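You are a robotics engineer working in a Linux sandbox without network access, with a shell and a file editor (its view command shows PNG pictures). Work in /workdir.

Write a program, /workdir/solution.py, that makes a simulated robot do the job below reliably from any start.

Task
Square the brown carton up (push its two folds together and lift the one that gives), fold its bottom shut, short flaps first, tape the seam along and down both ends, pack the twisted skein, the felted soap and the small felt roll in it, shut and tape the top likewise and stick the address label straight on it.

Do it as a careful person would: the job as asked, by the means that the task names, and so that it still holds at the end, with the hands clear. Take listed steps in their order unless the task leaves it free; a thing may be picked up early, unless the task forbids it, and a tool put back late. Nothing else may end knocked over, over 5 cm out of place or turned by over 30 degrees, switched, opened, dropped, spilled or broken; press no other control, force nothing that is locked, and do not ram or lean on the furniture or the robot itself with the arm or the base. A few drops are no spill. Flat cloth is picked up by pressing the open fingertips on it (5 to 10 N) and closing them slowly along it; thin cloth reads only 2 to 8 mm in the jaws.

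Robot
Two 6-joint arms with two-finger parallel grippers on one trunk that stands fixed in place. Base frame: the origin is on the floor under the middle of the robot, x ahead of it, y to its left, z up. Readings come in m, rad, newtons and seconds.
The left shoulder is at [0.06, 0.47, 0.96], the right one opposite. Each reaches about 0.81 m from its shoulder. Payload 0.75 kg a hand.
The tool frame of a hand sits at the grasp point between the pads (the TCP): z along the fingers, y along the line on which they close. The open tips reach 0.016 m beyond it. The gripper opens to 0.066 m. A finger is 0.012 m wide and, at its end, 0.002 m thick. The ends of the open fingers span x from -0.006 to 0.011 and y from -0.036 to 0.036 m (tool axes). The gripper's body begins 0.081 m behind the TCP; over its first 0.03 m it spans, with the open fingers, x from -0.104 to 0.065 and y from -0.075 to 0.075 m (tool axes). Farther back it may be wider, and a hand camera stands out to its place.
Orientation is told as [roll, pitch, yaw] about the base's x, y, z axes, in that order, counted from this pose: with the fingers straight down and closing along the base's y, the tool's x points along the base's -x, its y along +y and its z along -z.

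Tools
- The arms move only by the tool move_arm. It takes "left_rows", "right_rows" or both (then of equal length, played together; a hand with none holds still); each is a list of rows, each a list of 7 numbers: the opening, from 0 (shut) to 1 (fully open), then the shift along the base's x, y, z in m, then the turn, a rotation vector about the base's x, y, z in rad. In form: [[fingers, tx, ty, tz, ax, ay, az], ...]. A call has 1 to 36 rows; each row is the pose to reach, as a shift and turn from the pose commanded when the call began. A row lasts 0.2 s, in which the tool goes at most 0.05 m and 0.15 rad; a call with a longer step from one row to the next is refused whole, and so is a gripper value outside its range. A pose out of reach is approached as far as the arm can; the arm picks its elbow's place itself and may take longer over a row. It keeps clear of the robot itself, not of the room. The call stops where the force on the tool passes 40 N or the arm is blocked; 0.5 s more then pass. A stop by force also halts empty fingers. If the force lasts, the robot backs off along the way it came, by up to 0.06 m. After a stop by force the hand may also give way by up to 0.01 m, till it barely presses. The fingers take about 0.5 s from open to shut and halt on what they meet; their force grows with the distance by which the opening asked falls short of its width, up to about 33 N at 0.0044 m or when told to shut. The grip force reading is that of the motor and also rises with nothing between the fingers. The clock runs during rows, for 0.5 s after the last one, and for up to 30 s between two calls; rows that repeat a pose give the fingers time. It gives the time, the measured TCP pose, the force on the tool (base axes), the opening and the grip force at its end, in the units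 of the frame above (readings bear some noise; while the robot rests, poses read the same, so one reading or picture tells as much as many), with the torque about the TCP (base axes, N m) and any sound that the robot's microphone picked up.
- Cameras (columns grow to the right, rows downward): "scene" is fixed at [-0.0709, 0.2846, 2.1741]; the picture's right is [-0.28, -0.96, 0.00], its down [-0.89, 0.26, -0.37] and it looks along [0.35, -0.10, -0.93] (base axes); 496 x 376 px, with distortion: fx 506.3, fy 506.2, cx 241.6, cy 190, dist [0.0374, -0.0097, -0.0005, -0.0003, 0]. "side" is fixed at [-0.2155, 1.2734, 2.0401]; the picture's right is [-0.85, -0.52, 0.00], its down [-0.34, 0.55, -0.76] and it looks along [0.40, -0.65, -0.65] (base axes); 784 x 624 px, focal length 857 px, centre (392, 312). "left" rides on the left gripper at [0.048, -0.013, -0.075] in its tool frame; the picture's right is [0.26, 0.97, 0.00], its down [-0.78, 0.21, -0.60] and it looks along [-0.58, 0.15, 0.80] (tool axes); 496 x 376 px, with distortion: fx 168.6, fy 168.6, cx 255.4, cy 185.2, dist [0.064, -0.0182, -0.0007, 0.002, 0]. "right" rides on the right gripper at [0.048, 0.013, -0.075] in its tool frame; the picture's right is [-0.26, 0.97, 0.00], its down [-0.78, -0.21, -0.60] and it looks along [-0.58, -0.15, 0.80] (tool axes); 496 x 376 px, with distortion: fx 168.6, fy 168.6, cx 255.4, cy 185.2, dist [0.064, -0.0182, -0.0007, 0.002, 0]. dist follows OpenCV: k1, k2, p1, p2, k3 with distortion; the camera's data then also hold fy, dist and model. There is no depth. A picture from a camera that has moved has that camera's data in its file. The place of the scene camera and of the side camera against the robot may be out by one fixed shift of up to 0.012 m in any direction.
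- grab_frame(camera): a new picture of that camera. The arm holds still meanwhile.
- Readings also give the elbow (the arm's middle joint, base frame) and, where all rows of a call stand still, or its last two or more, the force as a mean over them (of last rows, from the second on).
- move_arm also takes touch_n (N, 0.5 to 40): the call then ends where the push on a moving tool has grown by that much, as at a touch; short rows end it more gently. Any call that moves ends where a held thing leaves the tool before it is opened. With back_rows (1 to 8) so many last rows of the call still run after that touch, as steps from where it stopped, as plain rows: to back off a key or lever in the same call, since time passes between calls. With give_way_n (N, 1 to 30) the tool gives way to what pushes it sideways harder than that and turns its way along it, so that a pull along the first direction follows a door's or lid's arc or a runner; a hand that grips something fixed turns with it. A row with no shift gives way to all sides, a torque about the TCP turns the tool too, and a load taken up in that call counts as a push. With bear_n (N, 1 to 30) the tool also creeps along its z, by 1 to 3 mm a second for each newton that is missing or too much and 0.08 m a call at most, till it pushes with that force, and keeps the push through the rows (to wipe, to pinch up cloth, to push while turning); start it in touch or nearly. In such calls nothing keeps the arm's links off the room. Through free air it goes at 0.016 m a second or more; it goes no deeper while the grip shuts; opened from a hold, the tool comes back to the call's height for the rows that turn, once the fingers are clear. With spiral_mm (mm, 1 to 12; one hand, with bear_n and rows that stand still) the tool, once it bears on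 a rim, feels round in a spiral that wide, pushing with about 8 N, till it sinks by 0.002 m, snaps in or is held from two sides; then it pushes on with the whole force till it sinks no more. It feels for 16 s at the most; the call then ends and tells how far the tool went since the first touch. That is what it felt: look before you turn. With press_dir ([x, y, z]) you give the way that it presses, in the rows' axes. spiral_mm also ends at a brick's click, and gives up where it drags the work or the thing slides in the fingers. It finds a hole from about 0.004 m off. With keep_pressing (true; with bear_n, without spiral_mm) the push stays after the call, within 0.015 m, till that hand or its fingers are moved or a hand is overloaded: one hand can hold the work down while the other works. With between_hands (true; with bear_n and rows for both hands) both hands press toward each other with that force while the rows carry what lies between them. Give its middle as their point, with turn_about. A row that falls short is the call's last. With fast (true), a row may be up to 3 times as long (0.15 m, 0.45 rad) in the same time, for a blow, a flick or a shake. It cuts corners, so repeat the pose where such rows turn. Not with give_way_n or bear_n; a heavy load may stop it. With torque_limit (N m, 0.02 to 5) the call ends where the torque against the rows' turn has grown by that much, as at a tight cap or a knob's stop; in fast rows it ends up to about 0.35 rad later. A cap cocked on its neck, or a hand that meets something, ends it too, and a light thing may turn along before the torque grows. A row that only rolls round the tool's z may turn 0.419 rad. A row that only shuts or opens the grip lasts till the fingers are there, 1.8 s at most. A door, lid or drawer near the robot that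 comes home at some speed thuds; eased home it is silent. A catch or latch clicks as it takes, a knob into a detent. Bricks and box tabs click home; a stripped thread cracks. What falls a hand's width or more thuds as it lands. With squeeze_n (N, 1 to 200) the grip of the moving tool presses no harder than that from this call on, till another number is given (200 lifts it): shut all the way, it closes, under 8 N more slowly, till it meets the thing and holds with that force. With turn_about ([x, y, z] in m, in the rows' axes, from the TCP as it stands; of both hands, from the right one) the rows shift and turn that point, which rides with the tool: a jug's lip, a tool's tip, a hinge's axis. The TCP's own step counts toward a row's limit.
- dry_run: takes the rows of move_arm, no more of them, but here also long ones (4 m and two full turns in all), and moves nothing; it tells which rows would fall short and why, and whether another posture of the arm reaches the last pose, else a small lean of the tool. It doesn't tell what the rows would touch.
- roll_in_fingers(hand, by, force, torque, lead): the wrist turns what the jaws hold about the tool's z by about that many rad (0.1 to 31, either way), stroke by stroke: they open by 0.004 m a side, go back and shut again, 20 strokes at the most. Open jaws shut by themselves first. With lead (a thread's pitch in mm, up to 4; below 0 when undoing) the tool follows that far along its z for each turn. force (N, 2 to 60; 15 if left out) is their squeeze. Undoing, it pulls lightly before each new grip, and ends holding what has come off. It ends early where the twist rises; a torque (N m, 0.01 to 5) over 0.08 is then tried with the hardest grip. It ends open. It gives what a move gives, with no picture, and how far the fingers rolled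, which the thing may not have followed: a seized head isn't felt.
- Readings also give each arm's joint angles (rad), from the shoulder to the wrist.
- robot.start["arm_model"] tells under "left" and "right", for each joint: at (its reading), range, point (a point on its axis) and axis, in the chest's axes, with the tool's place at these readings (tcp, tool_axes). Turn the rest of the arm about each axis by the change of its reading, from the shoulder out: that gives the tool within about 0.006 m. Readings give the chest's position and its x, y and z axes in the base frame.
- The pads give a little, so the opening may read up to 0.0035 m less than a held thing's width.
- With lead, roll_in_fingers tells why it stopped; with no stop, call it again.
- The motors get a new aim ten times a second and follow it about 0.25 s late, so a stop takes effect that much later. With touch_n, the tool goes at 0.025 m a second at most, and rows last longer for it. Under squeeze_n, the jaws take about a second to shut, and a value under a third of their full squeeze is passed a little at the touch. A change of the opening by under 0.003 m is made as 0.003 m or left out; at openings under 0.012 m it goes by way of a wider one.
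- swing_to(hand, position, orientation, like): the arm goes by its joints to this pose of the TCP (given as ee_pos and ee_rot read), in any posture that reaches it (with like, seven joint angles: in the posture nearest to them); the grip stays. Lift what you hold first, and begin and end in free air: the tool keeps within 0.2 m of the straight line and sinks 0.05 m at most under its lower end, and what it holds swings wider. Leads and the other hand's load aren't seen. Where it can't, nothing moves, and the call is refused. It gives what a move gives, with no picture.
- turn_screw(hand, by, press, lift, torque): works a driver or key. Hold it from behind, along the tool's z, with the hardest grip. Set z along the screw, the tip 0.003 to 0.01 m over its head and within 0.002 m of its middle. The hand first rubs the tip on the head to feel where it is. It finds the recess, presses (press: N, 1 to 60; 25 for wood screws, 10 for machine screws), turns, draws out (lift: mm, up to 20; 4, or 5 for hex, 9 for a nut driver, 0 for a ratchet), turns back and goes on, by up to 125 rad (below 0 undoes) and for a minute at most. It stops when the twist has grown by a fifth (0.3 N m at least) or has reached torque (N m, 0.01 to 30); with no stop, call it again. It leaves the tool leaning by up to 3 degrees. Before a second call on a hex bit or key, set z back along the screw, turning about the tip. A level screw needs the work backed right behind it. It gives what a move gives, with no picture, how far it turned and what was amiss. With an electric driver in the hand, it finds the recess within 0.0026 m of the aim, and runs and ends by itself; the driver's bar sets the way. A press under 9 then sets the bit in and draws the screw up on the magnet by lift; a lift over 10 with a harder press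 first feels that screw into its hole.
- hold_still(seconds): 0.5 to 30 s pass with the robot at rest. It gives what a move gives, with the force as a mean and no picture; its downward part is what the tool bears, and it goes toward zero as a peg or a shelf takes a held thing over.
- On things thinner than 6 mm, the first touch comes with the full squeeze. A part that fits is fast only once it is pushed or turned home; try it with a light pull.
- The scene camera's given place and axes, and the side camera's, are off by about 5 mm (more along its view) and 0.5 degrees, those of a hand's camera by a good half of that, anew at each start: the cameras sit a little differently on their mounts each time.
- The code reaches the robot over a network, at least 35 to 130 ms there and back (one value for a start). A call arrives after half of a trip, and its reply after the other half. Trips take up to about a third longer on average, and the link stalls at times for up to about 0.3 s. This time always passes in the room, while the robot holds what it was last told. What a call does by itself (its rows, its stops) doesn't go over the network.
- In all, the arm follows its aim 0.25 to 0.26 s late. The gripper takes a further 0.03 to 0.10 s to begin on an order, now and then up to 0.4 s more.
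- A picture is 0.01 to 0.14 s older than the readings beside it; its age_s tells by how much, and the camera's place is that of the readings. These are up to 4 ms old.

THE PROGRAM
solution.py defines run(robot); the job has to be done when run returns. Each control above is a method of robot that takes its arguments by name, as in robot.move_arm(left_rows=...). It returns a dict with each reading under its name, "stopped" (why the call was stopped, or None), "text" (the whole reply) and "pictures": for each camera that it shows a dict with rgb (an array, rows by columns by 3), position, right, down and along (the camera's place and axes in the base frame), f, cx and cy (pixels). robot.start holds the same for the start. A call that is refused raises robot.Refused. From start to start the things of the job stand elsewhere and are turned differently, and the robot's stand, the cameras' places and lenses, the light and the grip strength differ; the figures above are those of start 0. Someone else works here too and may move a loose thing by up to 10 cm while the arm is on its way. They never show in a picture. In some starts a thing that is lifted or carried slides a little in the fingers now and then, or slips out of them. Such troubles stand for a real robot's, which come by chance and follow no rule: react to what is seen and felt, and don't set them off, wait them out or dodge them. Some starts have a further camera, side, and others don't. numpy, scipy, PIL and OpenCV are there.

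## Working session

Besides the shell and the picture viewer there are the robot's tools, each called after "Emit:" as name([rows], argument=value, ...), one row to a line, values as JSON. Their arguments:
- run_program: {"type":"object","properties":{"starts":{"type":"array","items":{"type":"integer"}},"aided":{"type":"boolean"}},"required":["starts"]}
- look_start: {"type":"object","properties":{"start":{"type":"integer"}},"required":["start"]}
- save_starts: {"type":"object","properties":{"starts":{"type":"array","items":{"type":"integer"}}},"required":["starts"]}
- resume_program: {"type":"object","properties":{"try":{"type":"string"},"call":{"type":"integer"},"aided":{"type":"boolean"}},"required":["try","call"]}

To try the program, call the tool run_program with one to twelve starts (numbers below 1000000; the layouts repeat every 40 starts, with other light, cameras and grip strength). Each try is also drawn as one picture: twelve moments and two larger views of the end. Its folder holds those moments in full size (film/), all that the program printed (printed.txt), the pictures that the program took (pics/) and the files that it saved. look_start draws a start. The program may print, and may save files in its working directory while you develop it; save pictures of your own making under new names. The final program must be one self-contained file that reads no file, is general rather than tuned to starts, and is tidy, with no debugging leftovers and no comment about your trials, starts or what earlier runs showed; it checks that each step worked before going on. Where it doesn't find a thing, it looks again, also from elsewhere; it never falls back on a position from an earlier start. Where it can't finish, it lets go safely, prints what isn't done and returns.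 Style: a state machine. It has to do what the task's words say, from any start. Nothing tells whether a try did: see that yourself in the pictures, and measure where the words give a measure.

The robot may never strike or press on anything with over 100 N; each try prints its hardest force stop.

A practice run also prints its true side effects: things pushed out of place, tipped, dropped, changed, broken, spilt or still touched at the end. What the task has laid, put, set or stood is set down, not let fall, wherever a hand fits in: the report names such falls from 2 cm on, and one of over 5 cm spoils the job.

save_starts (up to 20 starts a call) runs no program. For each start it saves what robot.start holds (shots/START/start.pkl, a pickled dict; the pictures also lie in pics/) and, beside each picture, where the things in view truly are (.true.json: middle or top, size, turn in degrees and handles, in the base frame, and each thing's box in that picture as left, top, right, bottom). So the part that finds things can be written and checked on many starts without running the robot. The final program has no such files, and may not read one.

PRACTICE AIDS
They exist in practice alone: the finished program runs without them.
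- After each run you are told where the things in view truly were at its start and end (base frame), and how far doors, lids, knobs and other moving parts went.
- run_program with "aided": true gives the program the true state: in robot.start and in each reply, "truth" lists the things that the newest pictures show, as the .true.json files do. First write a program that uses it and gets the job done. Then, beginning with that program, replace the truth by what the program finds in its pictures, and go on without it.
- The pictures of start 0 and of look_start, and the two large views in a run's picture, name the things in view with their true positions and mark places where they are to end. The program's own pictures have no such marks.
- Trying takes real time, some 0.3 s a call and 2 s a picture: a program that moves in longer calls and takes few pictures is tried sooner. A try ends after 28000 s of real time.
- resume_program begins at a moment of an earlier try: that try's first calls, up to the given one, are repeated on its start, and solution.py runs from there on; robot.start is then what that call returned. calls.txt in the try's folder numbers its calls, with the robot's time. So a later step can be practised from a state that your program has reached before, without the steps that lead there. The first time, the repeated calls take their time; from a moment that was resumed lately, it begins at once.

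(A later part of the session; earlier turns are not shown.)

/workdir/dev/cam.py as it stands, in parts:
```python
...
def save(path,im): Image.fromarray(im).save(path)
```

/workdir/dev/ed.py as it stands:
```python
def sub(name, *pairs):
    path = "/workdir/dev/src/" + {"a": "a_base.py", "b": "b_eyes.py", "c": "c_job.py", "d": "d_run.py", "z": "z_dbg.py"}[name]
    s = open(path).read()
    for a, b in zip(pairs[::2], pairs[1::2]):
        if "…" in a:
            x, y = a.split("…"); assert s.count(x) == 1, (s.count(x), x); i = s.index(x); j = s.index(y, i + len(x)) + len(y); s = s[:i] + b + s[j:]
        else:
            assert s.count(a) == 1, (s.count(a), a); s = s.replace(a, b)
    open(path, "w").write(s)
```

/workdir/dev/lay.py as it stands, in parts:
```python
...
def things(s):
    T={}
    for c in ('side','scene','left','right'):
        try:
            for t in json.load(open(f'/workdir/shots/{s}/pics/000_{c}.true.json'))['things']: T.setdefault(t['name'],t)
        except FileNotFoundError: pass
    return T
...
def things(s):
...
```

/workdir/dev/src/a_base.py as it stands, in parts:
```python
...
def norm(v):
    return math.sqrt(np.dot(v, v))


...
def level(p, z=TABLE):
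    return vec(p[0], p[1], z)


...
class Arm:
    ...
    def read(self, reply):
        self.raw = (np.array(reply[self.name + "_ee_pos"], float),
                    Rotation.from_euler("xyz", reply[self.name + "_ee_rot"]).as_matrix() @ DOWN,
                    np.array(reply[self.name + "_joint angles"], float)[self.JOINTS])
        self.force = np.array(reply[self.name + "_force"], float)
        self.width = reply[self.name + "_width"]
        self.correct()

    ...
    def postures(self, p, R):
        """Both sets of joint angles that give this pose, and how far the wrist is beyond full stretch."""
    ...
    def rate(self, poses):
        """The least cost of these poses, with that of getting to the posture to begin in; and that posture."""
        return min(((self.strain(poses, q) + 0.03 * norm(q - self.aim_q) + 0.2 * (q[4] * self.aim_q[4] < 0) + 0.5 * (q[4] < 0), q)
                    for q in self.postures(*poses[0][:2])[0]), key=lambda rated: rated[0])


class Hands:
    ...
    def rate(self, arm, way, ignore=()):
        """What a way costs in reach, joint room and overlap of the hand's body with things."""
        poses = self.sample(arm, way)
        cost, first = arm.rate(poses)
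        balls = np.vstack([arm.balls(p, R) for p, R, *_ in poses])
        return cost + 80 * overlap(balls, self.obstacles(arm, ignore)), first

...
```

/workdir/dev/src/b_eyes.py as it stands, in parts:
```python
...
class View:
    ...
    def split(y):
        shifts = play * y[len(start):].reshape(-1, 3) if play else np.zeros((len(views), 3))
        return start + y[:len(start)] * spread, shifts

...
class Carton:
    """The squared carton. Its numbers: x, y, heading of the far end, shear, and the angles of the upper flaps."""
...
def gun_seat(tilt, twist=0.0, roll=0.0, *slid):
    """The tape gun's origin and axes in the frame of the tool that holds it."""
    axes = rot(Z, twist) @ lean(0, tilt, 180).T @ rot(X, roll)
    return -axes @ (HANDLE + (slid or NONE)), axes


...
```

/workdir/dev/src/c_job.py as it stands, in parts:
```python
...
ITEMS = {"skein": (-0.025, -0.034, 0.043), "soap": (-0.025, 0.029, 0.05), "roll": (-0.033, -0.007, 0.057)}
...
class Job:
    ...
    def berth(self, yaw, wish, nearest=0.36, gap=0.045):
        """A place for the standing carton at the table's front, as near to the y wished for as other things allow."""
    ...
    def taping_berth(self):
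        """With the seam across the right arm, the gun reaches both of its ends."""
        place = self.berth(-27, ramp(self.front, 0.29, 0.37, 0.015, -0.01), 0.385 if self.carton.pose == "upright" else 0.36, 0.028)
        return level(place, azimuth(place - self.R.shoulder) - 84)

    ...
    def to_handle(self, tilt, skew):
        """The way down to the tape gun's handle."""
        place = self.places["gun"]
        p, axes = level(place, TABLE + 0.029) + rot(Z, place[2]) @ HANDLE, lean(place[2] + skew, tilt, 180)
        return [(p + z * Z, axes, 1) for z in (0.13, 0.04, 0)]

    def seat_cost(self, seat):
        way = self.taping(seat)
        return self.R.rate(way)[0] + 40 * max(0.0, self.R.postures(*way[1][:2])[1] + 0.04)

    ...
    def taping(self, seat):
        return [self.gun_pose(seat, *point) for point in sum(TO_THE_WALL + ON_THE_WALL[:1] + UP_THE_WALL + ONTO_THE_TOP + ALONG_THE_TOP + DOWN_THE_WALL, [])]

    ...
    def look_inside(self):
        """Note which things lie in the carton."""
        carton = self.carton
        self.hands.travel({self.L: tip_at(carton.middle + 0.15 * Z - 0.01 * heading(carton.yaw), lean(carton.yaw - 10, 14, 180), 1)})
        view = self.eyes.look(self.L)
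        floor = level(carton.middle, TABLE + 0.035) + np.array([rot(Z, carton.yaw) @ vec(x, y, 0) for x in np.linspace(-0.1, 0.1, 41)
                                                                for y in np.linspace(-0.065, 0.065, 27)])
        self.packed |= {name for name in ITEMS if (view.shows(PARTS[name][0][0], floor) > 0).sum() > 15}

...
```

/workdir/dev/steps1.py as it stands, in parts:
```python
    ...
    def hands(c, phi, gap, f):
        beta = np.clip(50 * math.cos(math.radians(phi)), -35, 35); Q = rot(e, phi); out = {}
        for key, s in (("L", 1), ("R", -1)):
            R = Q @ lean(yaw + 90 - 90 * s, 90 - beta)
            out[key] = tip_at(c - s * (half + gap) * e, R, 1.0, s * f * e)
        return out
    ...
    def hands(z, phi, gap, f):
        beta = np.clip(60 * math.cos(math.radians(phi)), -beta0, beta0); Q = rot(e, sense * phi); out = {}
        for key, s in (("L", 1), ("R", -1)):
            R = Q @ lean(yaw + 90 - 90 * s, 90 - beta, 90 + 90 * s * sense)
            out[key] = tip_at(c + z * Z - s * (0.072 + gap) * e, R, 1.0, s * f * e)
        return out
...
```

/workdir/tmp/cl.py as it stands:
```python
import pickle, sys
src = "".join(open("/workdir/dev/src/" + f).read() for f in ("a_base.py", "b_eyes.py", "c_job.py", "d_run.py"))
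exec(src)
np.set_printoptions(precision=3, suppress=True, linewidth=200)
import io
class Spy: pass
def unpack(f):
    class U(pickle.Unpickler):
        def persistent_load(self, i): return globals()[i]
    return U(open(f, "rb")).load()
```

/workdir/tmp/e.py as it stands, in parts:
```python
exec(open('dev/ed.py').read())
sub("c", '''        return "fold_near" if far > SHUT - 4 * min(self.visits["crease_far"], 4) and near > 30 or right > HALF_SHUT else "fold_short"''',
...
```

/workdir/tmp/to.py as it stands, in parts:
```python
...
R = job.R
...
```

View /workdir/tmp/a.png

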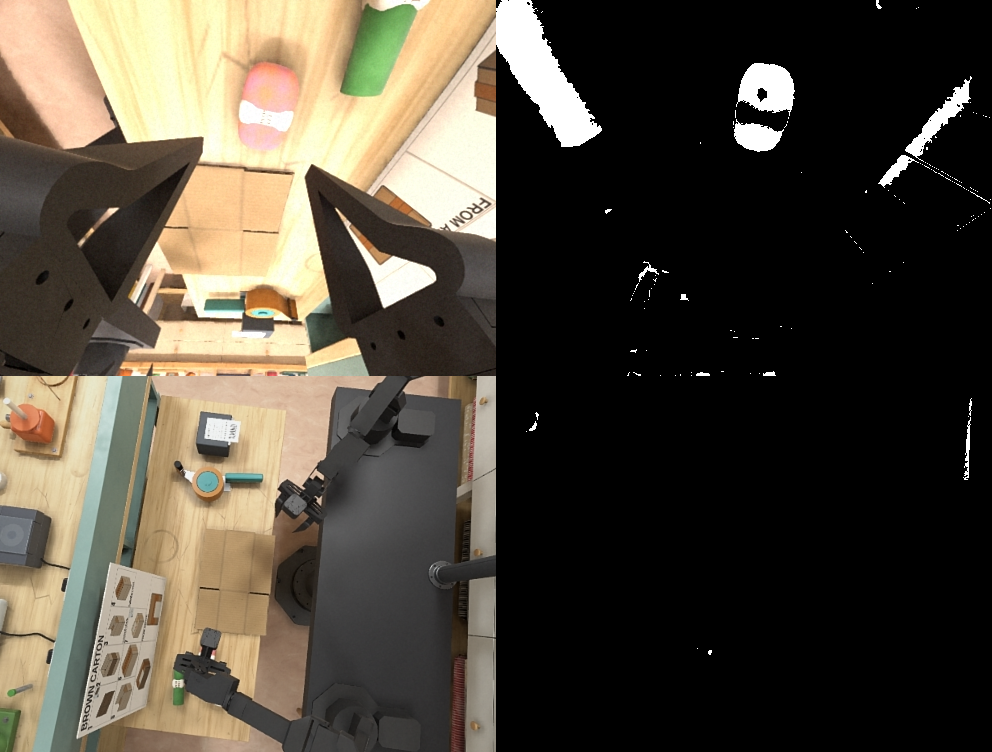

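```bash
cd /workdir && python3 - <<'E'
exec(open('dev/ed.py').read())
sub("c","self.packed |= {name for name in ITEMS if (view","self.packed |= {name for name in ITEMS if name in self.homes and (view")
E
grep -E "^==|FIT|REACH|TROUBLE|choose" runs/145_start106/log.txt | head -70 | cut -c1-200; ls runs/145_start106/state*.pkl | head -8
```

```text
== survey 0
== make_room 31
== slide 31
  choose left [0.07, -37.701, 6.0] [ 0.7  0.8  1.1  0.   1.1 -0. ] 0.18
  choose right [0.17, 48.057, 12.0] [ 0.8  1.1  0.6  0.   1.3 -0. ] 4.91
  choose left [-0.06, -25.921, 0.0] [ 0.4  0.6  1.5  0.   1.1 -0. ] 0.71
  choose right [0.2, 46.198, 12.0] [ 0.8  1.1  0.6  0.   1.3 -0. ] 2.75
  choose left [0.07, -37.701, 6.0] [ 0.7  0.8  1.1  0.   1.1 -0. ] 0.18
== inspect_lying 37
== make_room 41
== square 41
  REACH square:1532 right short 0.004 to [ 0.457 -0.045  0.889] q [ 0.82  0.96  0.58  0.    1.6  -0.77]
  REACH square:1534 right short 0.019 to [0.456 0.059 0.826] q [ 0.88  1.01  0.76  0.18  0.97 -0.78]
  REACH square:1535 right short 0.019 to [ 0.45  -0.072  0.968] q [ 0.79  0.82  0.58  0.    1.74 -0.8 ]
== inspect_lying 60
== stand_up 64
  choose left [-0.015, 55.0, 180.0, -55.0] [ 1.2  0.2  2.3 -0.9  0.8  1.9] 1.17
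  FIT 68 lyi 0.458 0.098 -88 sh-3 q0.82 -1,-1,1@3/-0 -2,-1,1@3/0 -2,-1,0@3/0 -2,0,0@-1/0
  FIT 78 bot 0.483 0.071 -33 sh-24 q0.90 -0,-3,-0@3/-0 -0,-1,-0@1/0 0,-1,-0@2/1 -1,-2,-0@1/0
== fold_short 78
  choose left [-0.025, -10.0, 180.0, 2.0, -0.025, -10.0, 180.0] [ 0.8  0.4  1.  -0.2  1.7  1.4] 0.29
  FIT 82 bot 0.483 0.073 -34 sh-23 q0.87 -1,-2,-0@1/-0 -0,-0,-0@3/0 1,1,-0@5/1 -1,-1,-0@-1/0
  choose right [0.025, 42.0, 0.0, 0.0, 0.025, 42.0, 0.0] [ 0.8  0.8  0.6 -0.2  1.   0.3] 5.74
  FIT 88 bot 0.479 0.074 -34 sh-22 q0.83 -3,-2,-0@0/-0 -2,0,-0@4/0 -3,2,-0@6/1 -4,0,-0@1/0
  REACH pinch:1562 right short 0.022 to [0.577 0.013 0.952] q [ 0.8   0.94  0.58 -0.25  0.93  0.28]
  REACH true_up:1659 right short 0.020 to [ 0.484 -0.044  0.958] q [ 0.97  0.6   1.2  -0.72  0.99  1.03]
  REACH fold_short:1681 right short 0.008 to [0.473 0.006 0.922] q [0.78 0.77 0.89 0.28 1.09 0.56]
  FIT 97 bot 0.448 0.051 -75 sh-1 q0.83 -9,-4,-0@53/50 -5,-3,-0@-2/-2 -1,-1,-0@98/98 -5,-2,-0@3/-1
== crease_far 97
  choose right [26.0] [ 0.8  0.7  0.7 -0.2  1.4  0.6] 0.99
  FIT 109 bot 0.453 0.057 -72 sh1 q0.90 -0,-2,-0@54/50 0,-1,-0@-2/-1 1,-1,-0@61/59 -0,-1,-0@-2/-1
== fold_short 109
  FIT 113 bot 0.452 0.058 -72 sh-0 q0.90 0,-1,-0@52/50 -0,-1,-0@-2/-1 -0,-1,-0@60/59 -1,0,-0@1/-1
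  REACH fold_short:1681 right short 0.031 to [0.488 0.018 0.922] q [0.75 0.94 0.58 0.32 1.29 0.44]
  REACH leave_flap:1693 right short 0.006 to [ 0.519 -0.078  1.021] q [0.58 0.76 0.58 0.36 1.51 0.34]
  FIT 118 bot 0.458 0.060 -69 sh-2 q0.85 -4,-3,-0@51/49 -2,-2,-0@-4/-1 -2,-2,-0@100/101 -3,-2,-0@2/-1
== crease_far 118
  choose right [26.0] [ 0.8  0.7  0.6 -0.2  1.4  0.4] 2.15
  REACH crease_far:1710 right short 0.010 to [ 0.512 -0.045  1.028] q [ 0.81  0.75  0.58 -0.2   1.41  0.45]
  FIT 130 bot 0.460 0.065 -69 sh2 q0.92 0,-1,-0@55/52 1,-1,-0@-2/-1 2,-1,-0@63/60 0,-1,-0@-2/-1
== fold_short 130
  FIT 134 bot 0.458 0.066 -69 sh1 q0.89 -1,-1,-0@53/52 -0,-1,-0@-2/-1 -1,-1,-0@63/60 -2,-1,-0@1/-1
  REACH fold_short:1681 right short 0.046 to [0.483 0.015 0.917] q [0.75 0.95 0.58 0.35 1.31 0.38]
  REACH leave_flap:1693 right short 0.007 to [ 0.517 -0.08   1.014] q [0.58 0.78 0.58 0.38 1.53 0.29]
  FIT 139 bot 0.462 0.074 -68 sh-1 q0.85 -3,-3,-0@58/55 -2,-2,-0@-2/-2 -2,-1,-0@99/99 -3,-2,-0@2/-1
== crease_far 139
  choose right [26.0] [ 0.8  0.8  0.6 -0.2  1.4  0.4] 3.56
  REACH crease_far:1705 right short 0.002 to [ 0.52  -0.02   0.972] q [ 0.83  0.85  0.58 -0.2   1.3   0.45]
  REACH crease_far:1710 right short 0.023 to [ 0.51  -0.038  1.023] q [ 0.82  0.76  0.58 -0.19  1.39  0.43]
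  FIT 151 bot 0.460 0.083 -68 sh1 q0.89 -0,-1,-0@57/55 0,-0,-0@-2/-2 1,-1,-0@63/60 1,-2,-0@-2/-2
== fold_short 151
  FIT 155 bot 0.459 0.084 -67 sh-0 q0.89 -1,-1,-0@56/55 -1,-1,-0@-2/-2 -1,-0,-0@63/60 -1,-0,-0@-0/-2
  REACH fold_short:1681 right short 0.061 to [0.475 0.025 0.914] q [0.77 0.95 0.58 0.34 1.29 0.37]
  REACH leave_flap:1693 right short 0.005 to [ 0.511 -0.07   1.012] q [0.6  0.78 0.58 0.38 1.52 0.28]
  FIT 160 bot 0.462 0.091 -67 sh-1 q0.81 -2,-2,-0@59/58 -2,-2,-0@-3/-2 -2,-2,-0@99/100 -3,-3,-0@2/-2
== crease_far 160
  choose right [26.0] [ 0.8  0.8  0.6 -0.2  1.4  0.4] 5.04
  REACH crease_far:1705 right short 0.016 to [ 0.514 -0.011  0.967] q [ 0.84  0.86  0.58 -0.19  1.29  0.45]
  REACH crease_far:1706 right short 0.011 to [0.522 0.007 0.894] q [ 0.86  0.98  0.59 -0.21  1.17  0.49]
  REACH crease_far:1710 right short 0.036 to [ 0.504 -0.029  1.018] q [ 0.84  0.77  0.58 -0.19  1.38  0.42]
  FIT 172 bot 0.467 0.099 -64 sh-1 q0.87 -1,-2,-0@70/68 -0,-1,-0@-2/-1 0,-1,-0@64/62 0,-3,-0@3/3
== fold_short 172
  FIT 176 bot 0.466 0.099 -63 sh-2 q0.89 -1,-1,-0@69/68 -1,-1,-0@-3/-1 -1,-1,-0@64/62 -2,-1,-0@6/3
  REACH fold_short:1681 right short 0.081 to [0.47  0.028 0.909] q [0.77 0.96 0.58 0.36 1.3  0.31]
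  REACH leave_flap:1693 right short 0.008 to [ 0.507 -0.067  1.006] q [0.6  0.79 0.58 0.4  1.52 0.21]
  FIT 181 bot 0.455 0.152 -69 sh-2 q0.83 -1,-0,-1@68/68 -3,-1,-0@-2/-1 -3,-1,-0@99/74 -2,-1,-0@3/1
== crease_far 181
  choose right [26.0] [ 0.9  0.8  0.6 -0.2  1.4  0.6] 10.78
  REACH crease_far:1705 right short 0.055 to [0.482 0.017 0.956] q [ 0.93  0.88  0.58 -0.24  1.3   0.58]
  REACH crease_far:1706 right short 0.051 to [0.488 0.035 0.887] q [ 0.94  1.    0.58 -0.26  1.19  0.62]
runs/145_start106/state000.pkl
runs/145_start106/state031.pkl
runs/145_start106/state037.pkl
runs/145_start106/state041.pkl
runs/145_start106/state060.pkl
runs/145_start106/state064.pkl
runs/145_start106/state078.pkl
runs/145_start106/state097.pkl
```

```bash
cd /workdir && cat dev/src/a_base.py
```

```text
"""Squares, tapes, packs, shuts and labels a carton with two arms.

Lengths are in metres, forces in newtons and angles in degrees, except joint angles and rotation vectors (rad).
"""
import collections
import contextlib
import functools
import itertools
import math
import re

import cv2
import numpy as np
from scipy.optimize import least_squares
from scipy.spatial.transform import Rotation

X, Y, Z = np.eye(3)
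NONE = np.zeros(3)
DOWN = np.diag([-1.0, 1.0, -1.0])
TIP, JAWS = 0.016, 0.066
TABLE = 0.74
LONG, SHORT, HIGH, FLAP, BOARD = 0.21, 0.14, 0.101, 0.07, 0.0035


class Trouble(Exception):
    """A step cannot be finished."""


class Stopped(Trouble):
    """The robot ended a motion early."""


# ---------------------------------------------------------------- geometry

def vec(*a):
    return np.array(a, float)


def norm(v):
    return math.sqrt(np.dot(v, v))


def unit(v):
    return np.asarray(v, float) / norm(v)


def units(v):
    return v / (np.linalg.norm(v, axis=-1, keepdims=True) + 1e-12)


def sin(degrees):
    return math.sin(math.radians(degrees))


def cos(degrees):
    return math.cos(math.radians(degrees))


def ramp(x, x0, x1, y0, y1):
    return float(np.interp(x, [x0, x1], [y0, y1]))


def turn(rv):
    return cv2.Rodrigues(np.asarray(rv, float))[0]


def rot(axis, degrees):
    return turn(unit(axis) * math.radians(degrees))


def rotvec(R):
    return Rotation.from_matrix(R).as_rotvec()


def heading(degrees):
    return vec(cos(degrees), sin(degrees), 0)


def azimuth(v):
    return math.degrees(math.atan2(v[1], v[0]))


def wrap(angle, period=360.0):
    return (angle + period / 2) % period - period / 2


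def level(p, z=TABLE):
    return vec(p[0], p[1], z)


def lean(toward, tilt, roll=0.0):
    """Tool axes with the fingers tilted from straight down toward a heading, then rolled."""
    return rot(Z, toward) @ rot(Y, -tilt) @ DOWN @ rot(Z, roll)


def tip_at(point, R, grip=None, push=None):
    """A way point that puts the middle between the fingertips at a point."""
    return point - TIP * R[:, 2], R, grip, push


def block(middle, yaw, size):
    """An obstacle: middle, axes and half sizes."""
    return np.asarray(middle, float), rot(Z, yaw), np.asarray(size, float) / 2


def between(low, high):
    return block(np.add(low, high) / 2, 0, np.subtract(high, low))


def depths(balls, blocks):
    """How deep the balls (rows of x, y, z, radius) reach into each of the blocks."""
    found = []
    for middle, axes, half in blocks:
        out = np.abs((balls[:, :3] - middle) @ axes) - half
        gap = np.linalg.norm(np.maximum(out, 0), axis=1) + np.minimum(out.max(axis=1), 0) - balls[:, 3]
        found.append(max(0.0, -gap.min()))
    return np.array(found)


def overlap(balls, blocks):
    return depths(balls, blocks).max(initial=0.0)


# ---------------------------------------------------------------- arms

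class Arm:
    """Kinematics, corrected readings and the running command of one arm."""

    JOINTS = [0, 1, 3, 4, 5, 6]
    FRICTION = vec(0.0018, 0.0104, 0.0068, 0.0039, 0.0031, 0.0031)
    SAG = vec(0.0, 0.0375, 0.0174, 0.006, 0.051, 0.0)
    GIVE = 1 / vec(70, 250, 230, 80, 150, 80)
    BODY = np.array([[0, y, -0.095, 0.02] for y in (-0.06, -0.03, 0, 0.03, 0.06)]
                    + [[0, 0, z, 0.042] for z in (-0.125, -0.16, -0.2)]
                    + [[0.05, 0, -0.088, 0.018], [-0.06, 0, -0.115, 0.028], [-0.095, 0, -0.112, 0.028]])

    def __init__(self, name, start):
        self.name, self.side = name, 1 if name == "left" else -1
        model, chest = start["arm_model"][name], np.array(start["chest position"])
        self.q0 = np.array(model["at"])[self.JOINTS]
        self.range = np.array(model["range"])[self.JOINTS]
        self.points = np.array(model["point"])[self.JOINTS] + chest
        self.axes = np.array([unit(model["axis"][k]) for k in self.JOINTS])
        self.p0 = np.array(model["tcp"]) + chest
        self.R0 = Rotation.from_matrix(np.array(model["tool_axes"]).T).as_matrix()
        tcp, _, points, axes = self.fk(np.zeros(6))
        self.shoulder, self.upper = points[1], points[2] - points[1]
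        self.fore, self.hand = norm(points[4] - points[2]), norm(tcp - points[4])
        self.signs = np.sign(axes.sum(axis=1))
        self.offset, self.shift = np.zeros(6), np.zeros(3)
        self.grip, self.drag, self.push, self.load = 1.0, np.zeros(6), NONE, np.zeros((0, 4))
        self.holds = None
        self.read(start)
        self.adopt()
        self.cmd = self.command(self.p, self.R, self.q)

    def read(self, reply):
        self.raw = (np.array(reply[self.name + "_ee_pos"], float),
                    Rotation.from_euler("xyz", reply[self.name + "_ee_rot"]).as_matrix() @ DOWN,
                    np.array(reply[self.name + "_joint angles"], float)[self.JOINTS])
        self.force = np.array(reply[self.name + "_force"], float)
        self.width = reply[self.name + "_width"]
        self.correct()

    def correct(self):
        """The true pose: the joints stand off their readings by fixed amounts."""
        p, R, q = self.raw
        self.q = q + self.offset
        (p0, R0), (p1, R1) = self.fk(q)[:2], self.fk(self.q)[:2]
        self.p, self.R = p + p1 - p0 + self.shift, R1 @ R0.T @ R

    def adopt(self):
        """Take the measured pose as the aim."""
        self.aim, self.aim_q = (self.p.copy(), self.R.copy()), self.q.copy()

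    @property
    def tip(self):
        return self.p + TIP * self.R[:, 2]

    @property
    def miss(self):
        return norm(self.p - self.aim[0]) + 0.05 * norm(rotvec(self.R @ self.aim[1].T))

    def fk(self, q):
        R, t, points, axes = np.eye(3), NONE, np.empty((6, 3)), np.empty((6, 3))
        for k in range(6):
            points[k], axes[k] = R @ self.points[k] + t, R @ self.axes[k]
            R = R @ turn(self.axes[k] * (q[k] - self.q0[k]))
            t = points[k] - R @ self.points[k]
        return R @ self.p0 + t, R @ self.R0, points, axes

    def pose(self, q):
        p, R = self.fk(q)[:2]
        return p + self.shift, R

    def postures(self, p, R):
        """Both sets of joint angles that give this pose, and how far the wrist is beyond full stretch."""
        reach = p - self.shift - self.hand * R[:, 2] - self.shoulder
        upper, fore = norm(self.upper), self.fore
        beyond = norm(reach) - 0.982 * (upper + fore)
        span = norm(reach) - max(beyond, 0.0)
        bend = math.acos(max(-1.0, (span ** 2 - upper ** 2 - fore ** 2) / (2 * upper * fore)))
        slope = math.acos(reach[2] / norm(reach)) - math.atan2(fore * math.sin(bend), upper + fore * math.cos(bend))
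        waist, crank = math.atan2(reach[1], reach[0]), math.atan2(self.upper[0], self.upper[2])
        M = turn(-Y * (slope + bend)) @ turn(-Z * waist) @ R
        roll, spin = math.atan2(M[1, 2], M[0, 2]), math.atan2(M[2, 1], -M[2, 0])
        pitch = math.atan2(math.hypot(M[0, 2], M[1, 2]), M[2, 2])
        both = [vec(waist, slope - crank, bend + crank, roll + k * math.pi, pitch * (1 - 2 * k), spin + k * math.pi)
                for k in (0, 1)]
        return [wrap(q * self.signs, 2 * math.pi) for q in both], beyond

    def droop(self, p, R):
        """The shoulder's angle at this pose."""
        return self.postures(p, R)[0][0][1]

    def eased(self, elbow):
        """The pose with this angle of the elbow and the shoulder as it is, in which the fingers still point at their aim."""
        (p, R), wrist = self.aim, self.fk(np.r_[self.aim_q[:2], elbow, self.aim_q[3:]])[2][4] + self.shift
        return wrist + self.hand * unit(p - wrist), turn(np.cross(R[:, 2], unit(p - wrist))) @ R

    def follow(self, p, R, near):
        """The posture nearest to a given one, whatever the joints' ranges."""
        both, beyond = self.postures(p, R)
        return near + min((wrap(q - near, 2 * math.pi) for q in both), key=norm), beyond

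    def room(self, q):
        """How far each joint is from the end of its range."""
        return np.minimum(q - self.offset - self.range[:, 0], self.range[:, 1] - q + self.offset)

    def ik(self, p, R, near=None):
        """The posture for a pose, and by how much it fails to give it."""
        q, beyond = self.follow(p, R, self.aim_q if near is None else near)
        inside = np.clip(q, *(self.range.T + self.offset))
        return inside, max(beyond, 0.0) + 0.2 * norm(q - inside)

    def command(self, p, R, q):
        """The pose to ask for, so that the soft joints come to rest at p, R."""
        at, axes_now, points, axes = self.fk(q)
        lever = np.cross(axes, at - 0.1 * axes_now[:, 2] - points) @ Z
        dq = self.drag + self.SAG * lever + self.GIVE * (np.cross(axes, at - points) @ self.push) - self.offset
        there, axes_there = self.fk(q + dq)[:2]
        return p - self.shift + there - at, axes_there @ axes_now.T @ R

    def hardest(self, direction):
        """The push that takes the command as far from the tool as the robot allows without calling it blocked."""
        at, _, points, axes = self.fk(self.q)
        levers = np.cross(axes, at - points)
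        return 0.072 / norm(self.GIVE * (levers @ direction) @ levers)

    def row(self, p, R, gain):
        """Advance the aim to p, R and give the pose to ask for."""
        q, miss = self.ik(p, R)
        if miss > 0.002:
            p, R = self.pose(q)
        self.drag = np.clip(self.drag + gain * (q - self.aim_q), -self.FRICTION, self.FRICTION)
        self.aim, self.aim_q = (p, R), q
        return self.command(p, R, q)

    def halt(self, row, reset):
        """A stop leaves the command on the row's line as far along as the tool got, or resets it to hold the tool there."""
        (p0, _), (p1, R1) = row
        along = unit(p1 - p0) if norm(p1 - p0) > 1e-5 else NONE
        self.push = NONE
        self.adopt()
        self.cmd = p0 + along * np.clip(np.dot(self.raw[0] - p0, along), 0.0, norm(p1 - p0)), R1
        if reset:
            self.cmd = self.command(self.p, self.R, self.q)

    def learn(self, gain):
        """In free air, what the tool misses its aim by is put down to the command."""
        (p, R), (cp, cR) = self.aim, self.cmd
        self.cmd = cp + gain * (self.p - p), turn(gain * rotvec(self.R @ R.T)) @ cR

    def steer(self, axis, point=NONE):
        """Likewise, but only along one axis and for a point that rides with the tool; the next move makes it good."""
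        miss = 0.7 * np.dot(self.p + self.R @ point - self.aim[0] - self.aim[1] @ point, axis) * axis
        self.cmd, self.aim = ((p + miss, R) for p, R in (self.cmd, self.aim))
        self.aim_q = self.ik(*self.aim)[0]

    def balls(self, p, R, grip=None):
        """The hand as balls; with an opening also its fingers and what they hold."""
        local = self.BODY
        if grip is not None:
            fingers = [[0.002, k * (grip * JAWS / 2 + y), z, r] for k in (1, -1)
                       for y, z, r in ((0.002, 0.01, 0.007), (0.006, -0.012, 0.013), (0.012, -0.04, 0.022))]
            local = np.vstack([local, fingers, self.load])
        return np.column_stack([p + local[:, :3] @ R.T, local[:, 3]])

    def blocks(self):
        """The hand and forearm, where they are aimed, as obstacles for the other arm."""
        p, R = self.aim
        points = self.fk(self.aim_q)[2]
        spans = [((-0.02, -0.077, -0.115), (0.02, 0.077, -0.076)), ((-0.12, -0.025, -0.14), (0.066, 0.025, -0.08)),
                 ((-0.04, -0.04, -0.24), (0.04, 0.04, -0.1)),
                 ((-0.02, -0.02 - self.grip * JAWS / 2, -0.08), (0.025, 0.02 + self.grip * JAWS / 2, -0.02))]
        hand = [(p + R @ np.add(low, high) / 2, R, np.subtract(high, low) / 2) for low, high in spans]
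        return hand + [block(points[4] + (points[2] - points[4]) * k, 0, [0.07] * 3) for k in (0.2, 0.4, 0.6)]

    def strain(self, poses, q):
        """What it costs in reach, joint room and turning of the wrist to lead the tool from a posture through these poses."""
        worst, turned = 0.0, 0.0
        for p, R, *_ in poses:
            last, (q, beyond) = q, self.follow(p, R, q)
            tight = np.maximum(0.0, 0.2 - self.room(q))
            worst = max(worst, 100 * max(0.0, beyond) + 10 * max(0.0, beyond + 0.052) + 20 * np.dot(tight, tight)
                        + np.interp(abs(q[4]), [0, 0.25, 0.5], [1.7, 0.2, 0]))
            turned += abs(q[3] - last[3])
        return worst + 0.1 * turned

    def rate(self, poses):
        """The least cost of these poses, with that of getting to the posture to begin in; and that posture."""
        return min(((self.strain(poses, q) + 0.03 * norm(q - self.aim_q) + 0.2 * (q[4] * self.aim_q[4] < 0) + 0.5 * (q[4] < 0), q)
                    for q in self.postures(*poses[0][:2])[0]), key=lambda rated: rated[0])


class Hands:
    """Moves one arm or both through way points, each (position, axes, opening, push); None keeps a part."""

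    PACE = vec(16, 16, 14, 9, 10, 9)

    def __init__(self, robot):
        self.robot, self.heard = robot, ""
        self.L, self.R = Arm("left", robot.start), Arm("right", robot.start)
        self.solid = {"table": [between((0.15, -1, 0), (1, 1, TABLE))],
                      "stand": [between((-0.5, -0.7, 0), (0.195, 0.7, 0.862))],
                      "shoulders": [block(arm.shoulder - 0.04 * Z, 0, (0.16, 0.16, 0.2)) for arm in (self.L, self.R)]}

    def other(self, arm):
        return self.R if arm is self.L else self.L

    @staticmethod
    def fill(ways, now, step, swing):
        """Cut the ways into rows of equal number.

        A shoulder starts to rise gently, and stays slow while its arm is stretched, or its strain would read as a blow.
        """
        rows, speed = {arm: [] for arm in ways}, 0.0
        for i in range(max(map(len, ways.values()))):
            goal = {}
            for arm, way in ways.items():
                given = (*way[min(i, len(way) - 1)], None, None, None)
                goal[arm] = tuple(old if new is None else new for old, new in zip(now[arm], given))
            turns = {arm: rotvec(goal[arm][1] @ now[arm][1].T) for arm in ways}
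            n = max(max(norm(goal[arm][0] - now[arm][0]) / step, norm(turns[arm]) / swing,
                        norm(goal[arm][3] - now[arm][3]) / 2.5) for arm in ways)
            rise = max(1e-9, *(arm.droop(*now[arm][:2]) - arm.droop(*goal[arm][:2]) for arm in ways))
            shares, fastest = [], ramp(max(arm.postures(*now[arm][:2])[1] for arm in ways), -0.06, -0.025, 0.09, 0.022)
            while sum(shares) < 1 - 1e-6:
                speed = min(rise / max(n, 1.0), speed + 0.012, fastest)
                shares.append(speed / rise)
            for arm in ways:
                (p, R, _, push), (target, _, grip, pushed) = now[arm], goal[arm]
                rows[arm] += [(p + (target - p) * k, turn(turns[arm] * k) @ R, grip, push + (pushed - push) * k)
                              for k in np.cumsum(shares) / sum(shares)]
            now = goal
        return rows

    def go(self, ways, step=0.03, swing=0.11, free=False, gain=5.0, **options):
        """Raises Stopped where the robot ends the motion early. free: the hands end in free air."""
        ways = {arm: [way] if isinstance(way, tuple) else list(way) for arm, way in ways.items()}
        rows = self.fill(ways, {arm: (*arm.aim, arm.grip, arm.push) for arm in ways}, step, swing)
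        done, total, moving = 0, len(next(iter(rows.values()))), list(ways)
        while done < total:
            asked, lists = {}, {}
            for arm in ways:
                asked[arm], lists[arm.name + "_rows"] = [arm.cmd], []
                for p, axes, arm.grip, arm.push in rows[arm][done:done + 36]:
                    (cp, cR), (lp, lR) = arm.row(p, axes, gain), asked[arm][-1]
                    shift, rv = cp - lp, rotvec(cR @ lR.T)
                    cp = lp + shift / max(1.0, norm(shift) / 0.049)
                    cR = turn(rv / max(1.0, norm(rv) / 0.147)) @ lR
                    asked[arm].append((cp, cR))
                    row = (arm.grip, *(cp - arm.cmd[0]), *rotvec(cR @ arm.cmd[1].T))
                    lists[arm.name + "_rows"].append([float(v) for v in row])
                arm.cmd = asked[arm][-1]
            reply = self.robot.move_arm(**lists, **options)
            self.note(reply)
            short = re.search(r"\w+ hand out of reach.*", reply["text"])
            why = reply["stopped"] or short and max(arm.miss for arm in ways) > 0.012 and short.group()
            if not why:
                done += 36
                continue
            found = re.search(r"row (\d+)", why)
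            played, idle = int(found.group(1)) if found else 1, self.other(next(iter(ways)))
            if idle not in ways:
                ways[idle] = rows[idle] = [(*idle.aim, idle.grip, idle.push)] * total
                asked[idle] = [idle.cmd] * (played + 1)
            for arm in ways:
                arm.halt(asked[arm][played - 1:played + 1], "measured one" in why)
                arm.grip = rows[arm][done + played - 1][2]
            if "left the tool" not in why or any(arm.holds and arm.name + " hand" in why for arm in ways):
                raise Stopped(why)
            done += min(played, total - done - 1)
        if free:
            for arm in moving:
                arm.learn(0.5)

    def note(self, reply):
        self.L.read(reply)
        self.R.read(reply)
        self.heard += "".join(re.findall(r"heard:(.*)", reply["text"]))

    def jaws(self, arms, grip, push=None):
        """Open or shut the fingers where they stand; a hard squeeze may count as a block, and is then finished."""
        for arm in arms:
            arm.holds, arm.load = None, np.zeros((0, 4))
        for _ in range(2):
            with contextlib.suppress(Stopped):
                return self.go({arm: [(None, None, grip, push)] * 4 for arm in arms})

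    def settle(self, *arms, within=0.0015):
        """Correct hands that are in free air till they rest at their aims."""
        for _ in range(3):
            off = [arm for arm in arms if arm.miss > within]
            if not off:
                return
            for arm in off:
                arm.learn(0.9)
                arm.aim_q = arm.ik(arm.p, arm.R)[0]
            self.go({arm: arm.aim for arm in off}, gain=12.0)

    def creep(self, goals, steps):
        """Move level in short steps, and correct the height after each."""
        starts = {arm: arm.aim[0] for arm in goals}
        for k in np.arange(1, steps + 1) / steps:
            self.go({arm: (level(starts[arm] + k * (p - starts[arm]), p[2]), *more) for arm, (p, *more) in goals.items()}, step=0.004)
            for arm in goals:
                arm.steer(Z)

    def lower(self, arm, depth):
        """Go down in steps by at most this much, till the hand lags because something bears it."""
        lag = arm.p[2] - arm.aim[0][2]
        for _ in range(round(depth / 0.007)):
            self.go({arm: (arm.aim[0] - 0.007 * Z,)})
            if arm.p[2] - arm.aim[0][2] > lag + 0.005:
                return

    def obstacles(self, arm, ignore=()):
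        found = [] if "hand" in ignore else self.other(arm).blocks()
        return found + [b for name, blocks in self.solid.items() if name not in ignore for b in blocks]

    def sample(self, arm, way):
        return self.fill({arm: way}, {arm: (*way[0][:2], arm.grip, NONE)}, 0.05, 0.25)[arm]

    def rate(self, arm, way, ignore=()):
        """What a way costs in reach, joint room and overlap of the hand's body with things."""
        poses = self.sample(arm, way)
        cost, first = arm.rate(poses)
        balls = np.vstack([arm.balls(p, R) for p, R, *_ in poses])
        return cost + 80 * overlap(balls, self.obstacles(arm, ignore)), first

    def choose(self, arm, options, way_for, ignore=()):
        """Of options (dislike, arguments for way_for), the arguments of the cheapest way, its posture and its cost."""
        best = None
        for dislike, *arguments in sorted(options, key=lambda o: o[0]):
            if best and dislike >= best[2]:
                break
            cost, first = self.rate(arm, way_for(*arguments), ignore)
            if not best or dislike + cost < best[2]:
                best = arguments, first, dislike + cost
        return best

    def enter(self, arm, options, way_for, ignore=()):
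        """Travel to the first point of the cheapest way and give its arguments."""
        arguments, first, _ = self.choose(arm, options, way_for, ignore)
        self.travel({arm: way_for(*arguments)[0]}, {arm: first})
        return arguments

    def route(self, arm, goal, q, grip):
        """Postures that lead to q with least overlap: directly, over higher points or by the arm's own side."""
        blocks, widest = self.obstacles(arm), max(grip, arm.grip)

        def raised(pose, near, up, back):
            return arm.ik(pose[0] + up * Z + back * unit(level(arm.shoulder - pose[0], 0)), pose[1], near)[0]

        def steps(stops, pace):
            out = []
            for a, b in zip([arm.aim_q] + stops, stops):
                n = max(1, math.ceil(np.abs((b - a) * pace).max()))
                out += [a + (b - a) * k / n for k in range(1, n + 1)]
            return out

        def reach(postures):
            return depths(np.vstack([arm.balls(*arm.pose(s), widest) for s in postures]) + vec(0, 0, 0, 0.02), blocks)

        lifts = ((0.08, 0.0), (0.16, 0.06))
        starts = [[]] + [[raised(arm.aim, arm.aim_q, *lift)] for lift in lifts]
        ends = [[]] + [[raised(goal, q, *lift)] for lift in lifts]
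        aside = np.r_[arm.ik(vec(0.3, 0.36 * arm.side, 1.1), lean(0, 20))[0][:3], (arm.aim_q + q)[3:] / 2]
        routes = [a + middle + b + [q] for middle in ([], [aside]) for a in starts for b in ends]
        best, unavoidable = None, reach([arm.aim_q, q])
        for stops in sorted(routes, key=lambda stops: len(steps(stops, self.PACE))):
            depth = (reach(steps(stops, self.PACE)) - unavoidable).max()
            if not best or depth < best[0] - 0.002:
                best = depth, stops
            if depth < 0.002:
                break
        return steps(best[1], self.PACE)

    def flip(self, arm, q):
        """Rows cannot lead the wrist through its straight position, but a swing by the joints can. Tells whether it did."""
        p, R = arm.command(*arm.pose(q), q)
        try:
            reply = self.robot.swing_to(hand=arm.name, position=p.tolist(), like=np.insert(q - arm.offset, 2, 0.0).tolist(),
                                        orientation=Rotation.from_matrix(R @ DOWN).as_euler("xyz").tolist())
        except self.robot.Refused:
            return False
        self.note(reply)
        arm.aim, arm.aim_q, arm.cmd = arm.pose(q), q, (p, R)
        if reply["stopped"]:
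            arm.halt([arm.cmd] * 2, True)
            raise Stopped(reply["stopped"])
        return True

    def flip_aside(self, arm):
        """Bend the wrist the other way high up on the arm's own side."""
        before = np.r_[arm.ik(vec(0.4, 0.4 * arm.side, 1.2), lean(0, 50))[0][:3], 0, 0.3 * np.sign(arm.aim_q[4]), 0]
        self.travel({arm: arm.pose(before)}, {arm: before})
        if not self.flip(arm, before * vec(1, 1, 1, 1, -1, 1)):
            raise Stopped(f"the {arm.name} wrist does not swing over")

    def travel(self, goals, postures=None):
        """Go by the joints to way points in free air."""
        ways = {}
        for arm, goal in goals.items():
            p, R, grip, push = (*goal, None, None)[:4]
            q = arm.ik(p, R, (postures or {}).get(arm, arm.rate([goal])[1]))[0]
            route = [arm.aim_q] + self.route(arm, goal, q, arm.grip if grip is None else grip)
            ways[arm] = [(*arm.pose(s), grip, push) for s in route]
            if q[4] * arm.aim_q[4] < 0:
                bends = np.sign(q[4]) * np.array(route)[:, 4]
                before = max(np.flatnonzero(bends < -0.3), default=0)
                after = min(before + np.flatnonzero(bends[before:] > 0.3), default=len(route) - 1)
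                self.go({arm: ways[arm][:before + 1]}, step=0.045, swing=0.14)
                if not self.flip(arm, route[after]):
                    self.flip_aside(arm)
                    return self.travel(goals, {**(postures or {}), arm: q})
                ways[arm] = ways[arm][after:]
        self.go(ways, step=0.045, swing=0.14, free=True)
```

```bash
cd /workdir && cat > tmp/b106.py <<'E'
exec(open('/workdir/tmp/cl.py').read())
state, j = unpack('/workdir/runs/145_start106/state078.pkl')
print(j.front, {k:v for k,v in j.places.items()})
for yaw in (-85,-80,-70,-55,-27,0): print(yaw, j.berth(yaw,0.02), j.berth(yaw,0.02,gap=0.028))
print(j.taping_berth())
E
python3 tmp/b106.py; ls runs/145_start106/ | grep -v pkl | grep -v key; ls runs/145_start106/film | head -20; python3 - <<'E'
import sys; sys.path.insert(0,'/workdir/dev')
import lay
for s in range(40):
    T=lay.things(s); g=T.get('teal tape gun'); c=T.get('brown carton')
    if c and c['centre'][0]>0.47: print(s, c['centre'][:2], round(c['yaw']), g and (g['centre'][:2], round(g['yaw'])))
E
```

```text
0.3790000000000002 {'skein': array([ 0.525,  0.481, 80.549]), 'roll': array([0.561, 0.364, 0.67 ]), 'soap': array([ 0.633,  0.455, 69.297]), 'gun': array([ 0.635, -0.107,  6.229]), 'label': array([ 0.496, -0.322, 14.771])}
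-85 [  0.438   0.06  -85.   ] [  0.438   0.06  -85.   ]
-80 [  0.442   0.05  -80.   ] [  0.442   0.05  -80.   ]
-70 [  0.45    0.045 -70.   ] [  0.45    0.045 -70.   ]
-55 [  0.458   0.04  -55.   ] [  0.458   0.04  -55.   ]
-27 [  0.465   0.075 -27.   ] [  0.465   0.075 -27.   ]
0 [0.459 0.03  0.   ] [0.459 0.03  0.   ]
[  0.465   0.075 -30.62 ]
calls.txt
film
film.png
forces.txt
log.txt
pics
printed.txt
solution.py
00_0s.png
01_56s.png
02_83s.png
03_142s.png
04_204s.png
05_247s.png
06_324s.png
07_377s.png
08_412s.png
09_450s.png
10_472s.png
11_506s.png
0 [0.495, 0.122] -85 ([0.531, -0.195], -3)
6 [0.515, 0.11] -90 None
21 [0.483, 0.067] -98 ([0.603, -0.22], 20)
25 [0.493, 0.162] -87 ([0.568, -0.183], 17)
26 [0.5, 0.197] -87 None
31 [0.501, 0.022] -105 ([0.589, -0.26], 4)
37 [np.float64(0.4921683037480388), np.float64(-0.0074231857815290625)] -97 None
38 [np.float64(0.47153813046840753), np.float64(0.011750000000000007)] -120 ([0.527, -0.347], -1)
```

```bash
cd /workdir && ls runs/145_start106/pics | grep scene | grep png | head -12 | tr '\n' ' '; python3 - <<'E'
from PIL import Image
import glob
f=sorted(glob.glob('/workdir/runs/145_start106/pics/*scene.png'))
ims=[Image.open(f[i]) for i in (1,5)]
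W=Image.new('RGB',(992,376))
for i,m in enumerate(ims): W.paste(m,(496*i,0))
W.save('/workdir/tmp/a.png')
E
ls -d runs/*_start26 runs/*_start6
```

```text
000_scene.png 036_scene.png 041_scene.png 049_scene.png 053_scene.png 077_scene.png 082_scene.png 094_scene.png 099_scene.png 105_scene.png 115_scene.png 129_scene.png runs/060_start26
runs/060_start6
runs/094_start6
runs/098_start6
runs/100_start6
runs/101_start6
runs/102_start6
runs/103_start6
runs/104_start6
runs/105_start6
runs/106_start6
runs/107_start6
```

View /workdir/tmp/a.png

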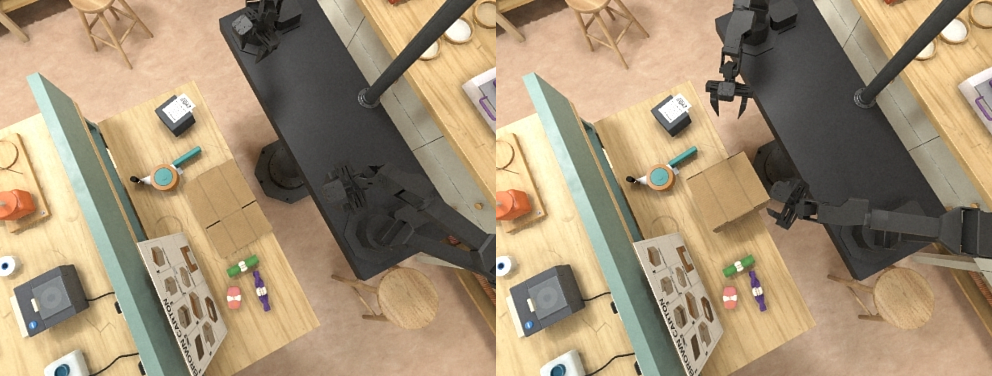

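```bash
cd /workdir && cat > tmp/b106.py <<'E'
exec(open('/workdir/tmp/cl.py').read())
state, j = unpack('/workdir/runs/145_start106/state078.pkl')
for pose in ("bottom up","upright"):
  print(pose)
  for yaw in (-20,-28,-36,-44,-52):
    row=[]
    for y in (-0.01,0.01,0.03,0.05,0.075):
        x=j.berth(yaw,0)[0]
        j.carton=Carton(pose,x,y,yaw)
        c,t=min((j.seat_cost(gun_seat(t)),t) for t in range(25,46,5))
        b=max(j.R.postures(p,R)[1] for p,R,*_ in j.taping(gun_seat(t)))
        row.append(f"{c:5.1f}@{t} b{b*1000:4.0f}")
    print(yaw,round(x,3),*row,sep=" | ")
for t in (25,30,35,40): print(t, j.hands.rate(j.R,j.to_handle(t,0),["carton","hand","gun"])[0], [round(j.R.postures(p,R)[1],3) for p,R,_ in j.to_handle(t,0)])
E
python3 tmp/b106.py; python3 - <<'E'
import pickle,glob
exec(open('/workdir/tmp/cl.py').read())
seen={}
for d in sorted(glob.glob('/workdir/runs/1[2-4]*_start*')):
    fs=sorted(glob.glob(d+'/state0[3-9]*.pkl'))
    if fs: seen[int(d.split('start')[1])%40]=fs[0]
for s in sorted(seen):
    st,j=unpack(seen[s])
    if 'gun' not in j.places: continue
    j.carton=Carton("bottom up",0,0,0); b=j.taping_berth(); c=j.berth(-80,0.02)
    if norm(level(b)-level(j.R.shoulder))>0.6: print(s, round(j.front,3), j.places['gun'], j.places['label'], b, round(norm(level(b)-level(j.R.shoulder)),3), c[:2])
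print(sorted(set(range(40))-set(seen)))
E
```

```text
bottom up
-20 | 0.465 |   3.4@25 b   6 |   4.5@25 b  14 |   5.7@25 b  22 |   7.0@25 b  30 |   8.7@25 b  42
-28 | 0.465 |   1.0@25 b -29 |   1.4@25 b -20 |   1.8@25 b -11 |   2.2@25 b  -1 |   4.0@25 b  12
-36 | 0.464 |   0.5@30 b -39 |   0.5@25 b -44 |   0.5@25 b -34 |   0.7@25 b -15 |   2.4@25 b  10
-44 | 0.462 |   0.7@25 b -17 |   1.2@25 b   3 |   3.4@25 b  22 |   5.6@25 b  42 |   8.3@25 b  67
-52 | 0.459 |   5.1@25 b  38 |   7.3@25 b  57 |   9.4@25 b  77 |  11.6@25 b  97 |  14.3@25 b 122
upright
-20 | 0.465 |   2.6@25 b -12 |   3.0@25 b  -5 |   3.4@25 b   4 |   4.4@25 b  12 |   6.1@25 b  24
-28 | 0.465 |   1.2@30 b -38 |   1.3@30 b -30 |   1.5@30 b -22 |   1.8@30 b -13 |   2.2@25 b -12
-36 | 0.464 |   0.5@35 b -49 |   0.6@30 b -45 |   0.7@30 b -25 |   0.8@25 b -20 |   2.0@25 b   5
-44 | 0.462 |   1.1@30 b  -6 |   1.4@25 b  -2 |   3.4@25 b  18 |   5.6@25 b  38 |   8.4@25 b  63
-52 | 0.459 |   5.1@25 b  33 |   7.3@25 b  53 |   9.5@25 b  73 |  12.5@25 b  93 |  14.6@25 b 118
25 0.3010921764553007 [-0.029, -0.042, -0.043]
30 0.15701589386284065 [-0.043, -0.055, -0.056]
35 0.07745395853706581 [-0.058, -0.068, -0.068]
40 0.10085635066701387 [-0.071, -0.08, -0.079]
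4 0.232 [ 0.434 -0.143  5.773] [ 0.444 -0.31  -0.018] [  0.36    0.055 -23.732] 0.605 [0.36 0.06]
5 0.283 [ 0.536 -0.126 10.742] [  0.5    -0.305 -12.636] [  0.369   0.05  -24.707] 0.605 [0.36 0.03]
13 0.328 [ 0.581 -0.127  9.016] [  0.589  -0.323 -25.114] [  0.414   0.05  -28.243] 0.629 [0.391 0.03 ]
18 0.232 [ 0.432 -0.144  4.546] [ 0.442 -0.31  -0.523] [  0.36    0.055 -23.75 ] 0.605 [0.36  0.055]
22 0.229 [ 0.43  -0.141  5.009] [ 0.441 -0.306 -0.009] [  0.36    0.06  -23.516] 0.609 [0.36 0.06]
26 0.379 [ 0.635 -0.107  6.229] [ 0.496 -0.322 14.771] [  0.465   0.075 -30.62 ] 0.679 [0.442 0.05 ]
[]
```

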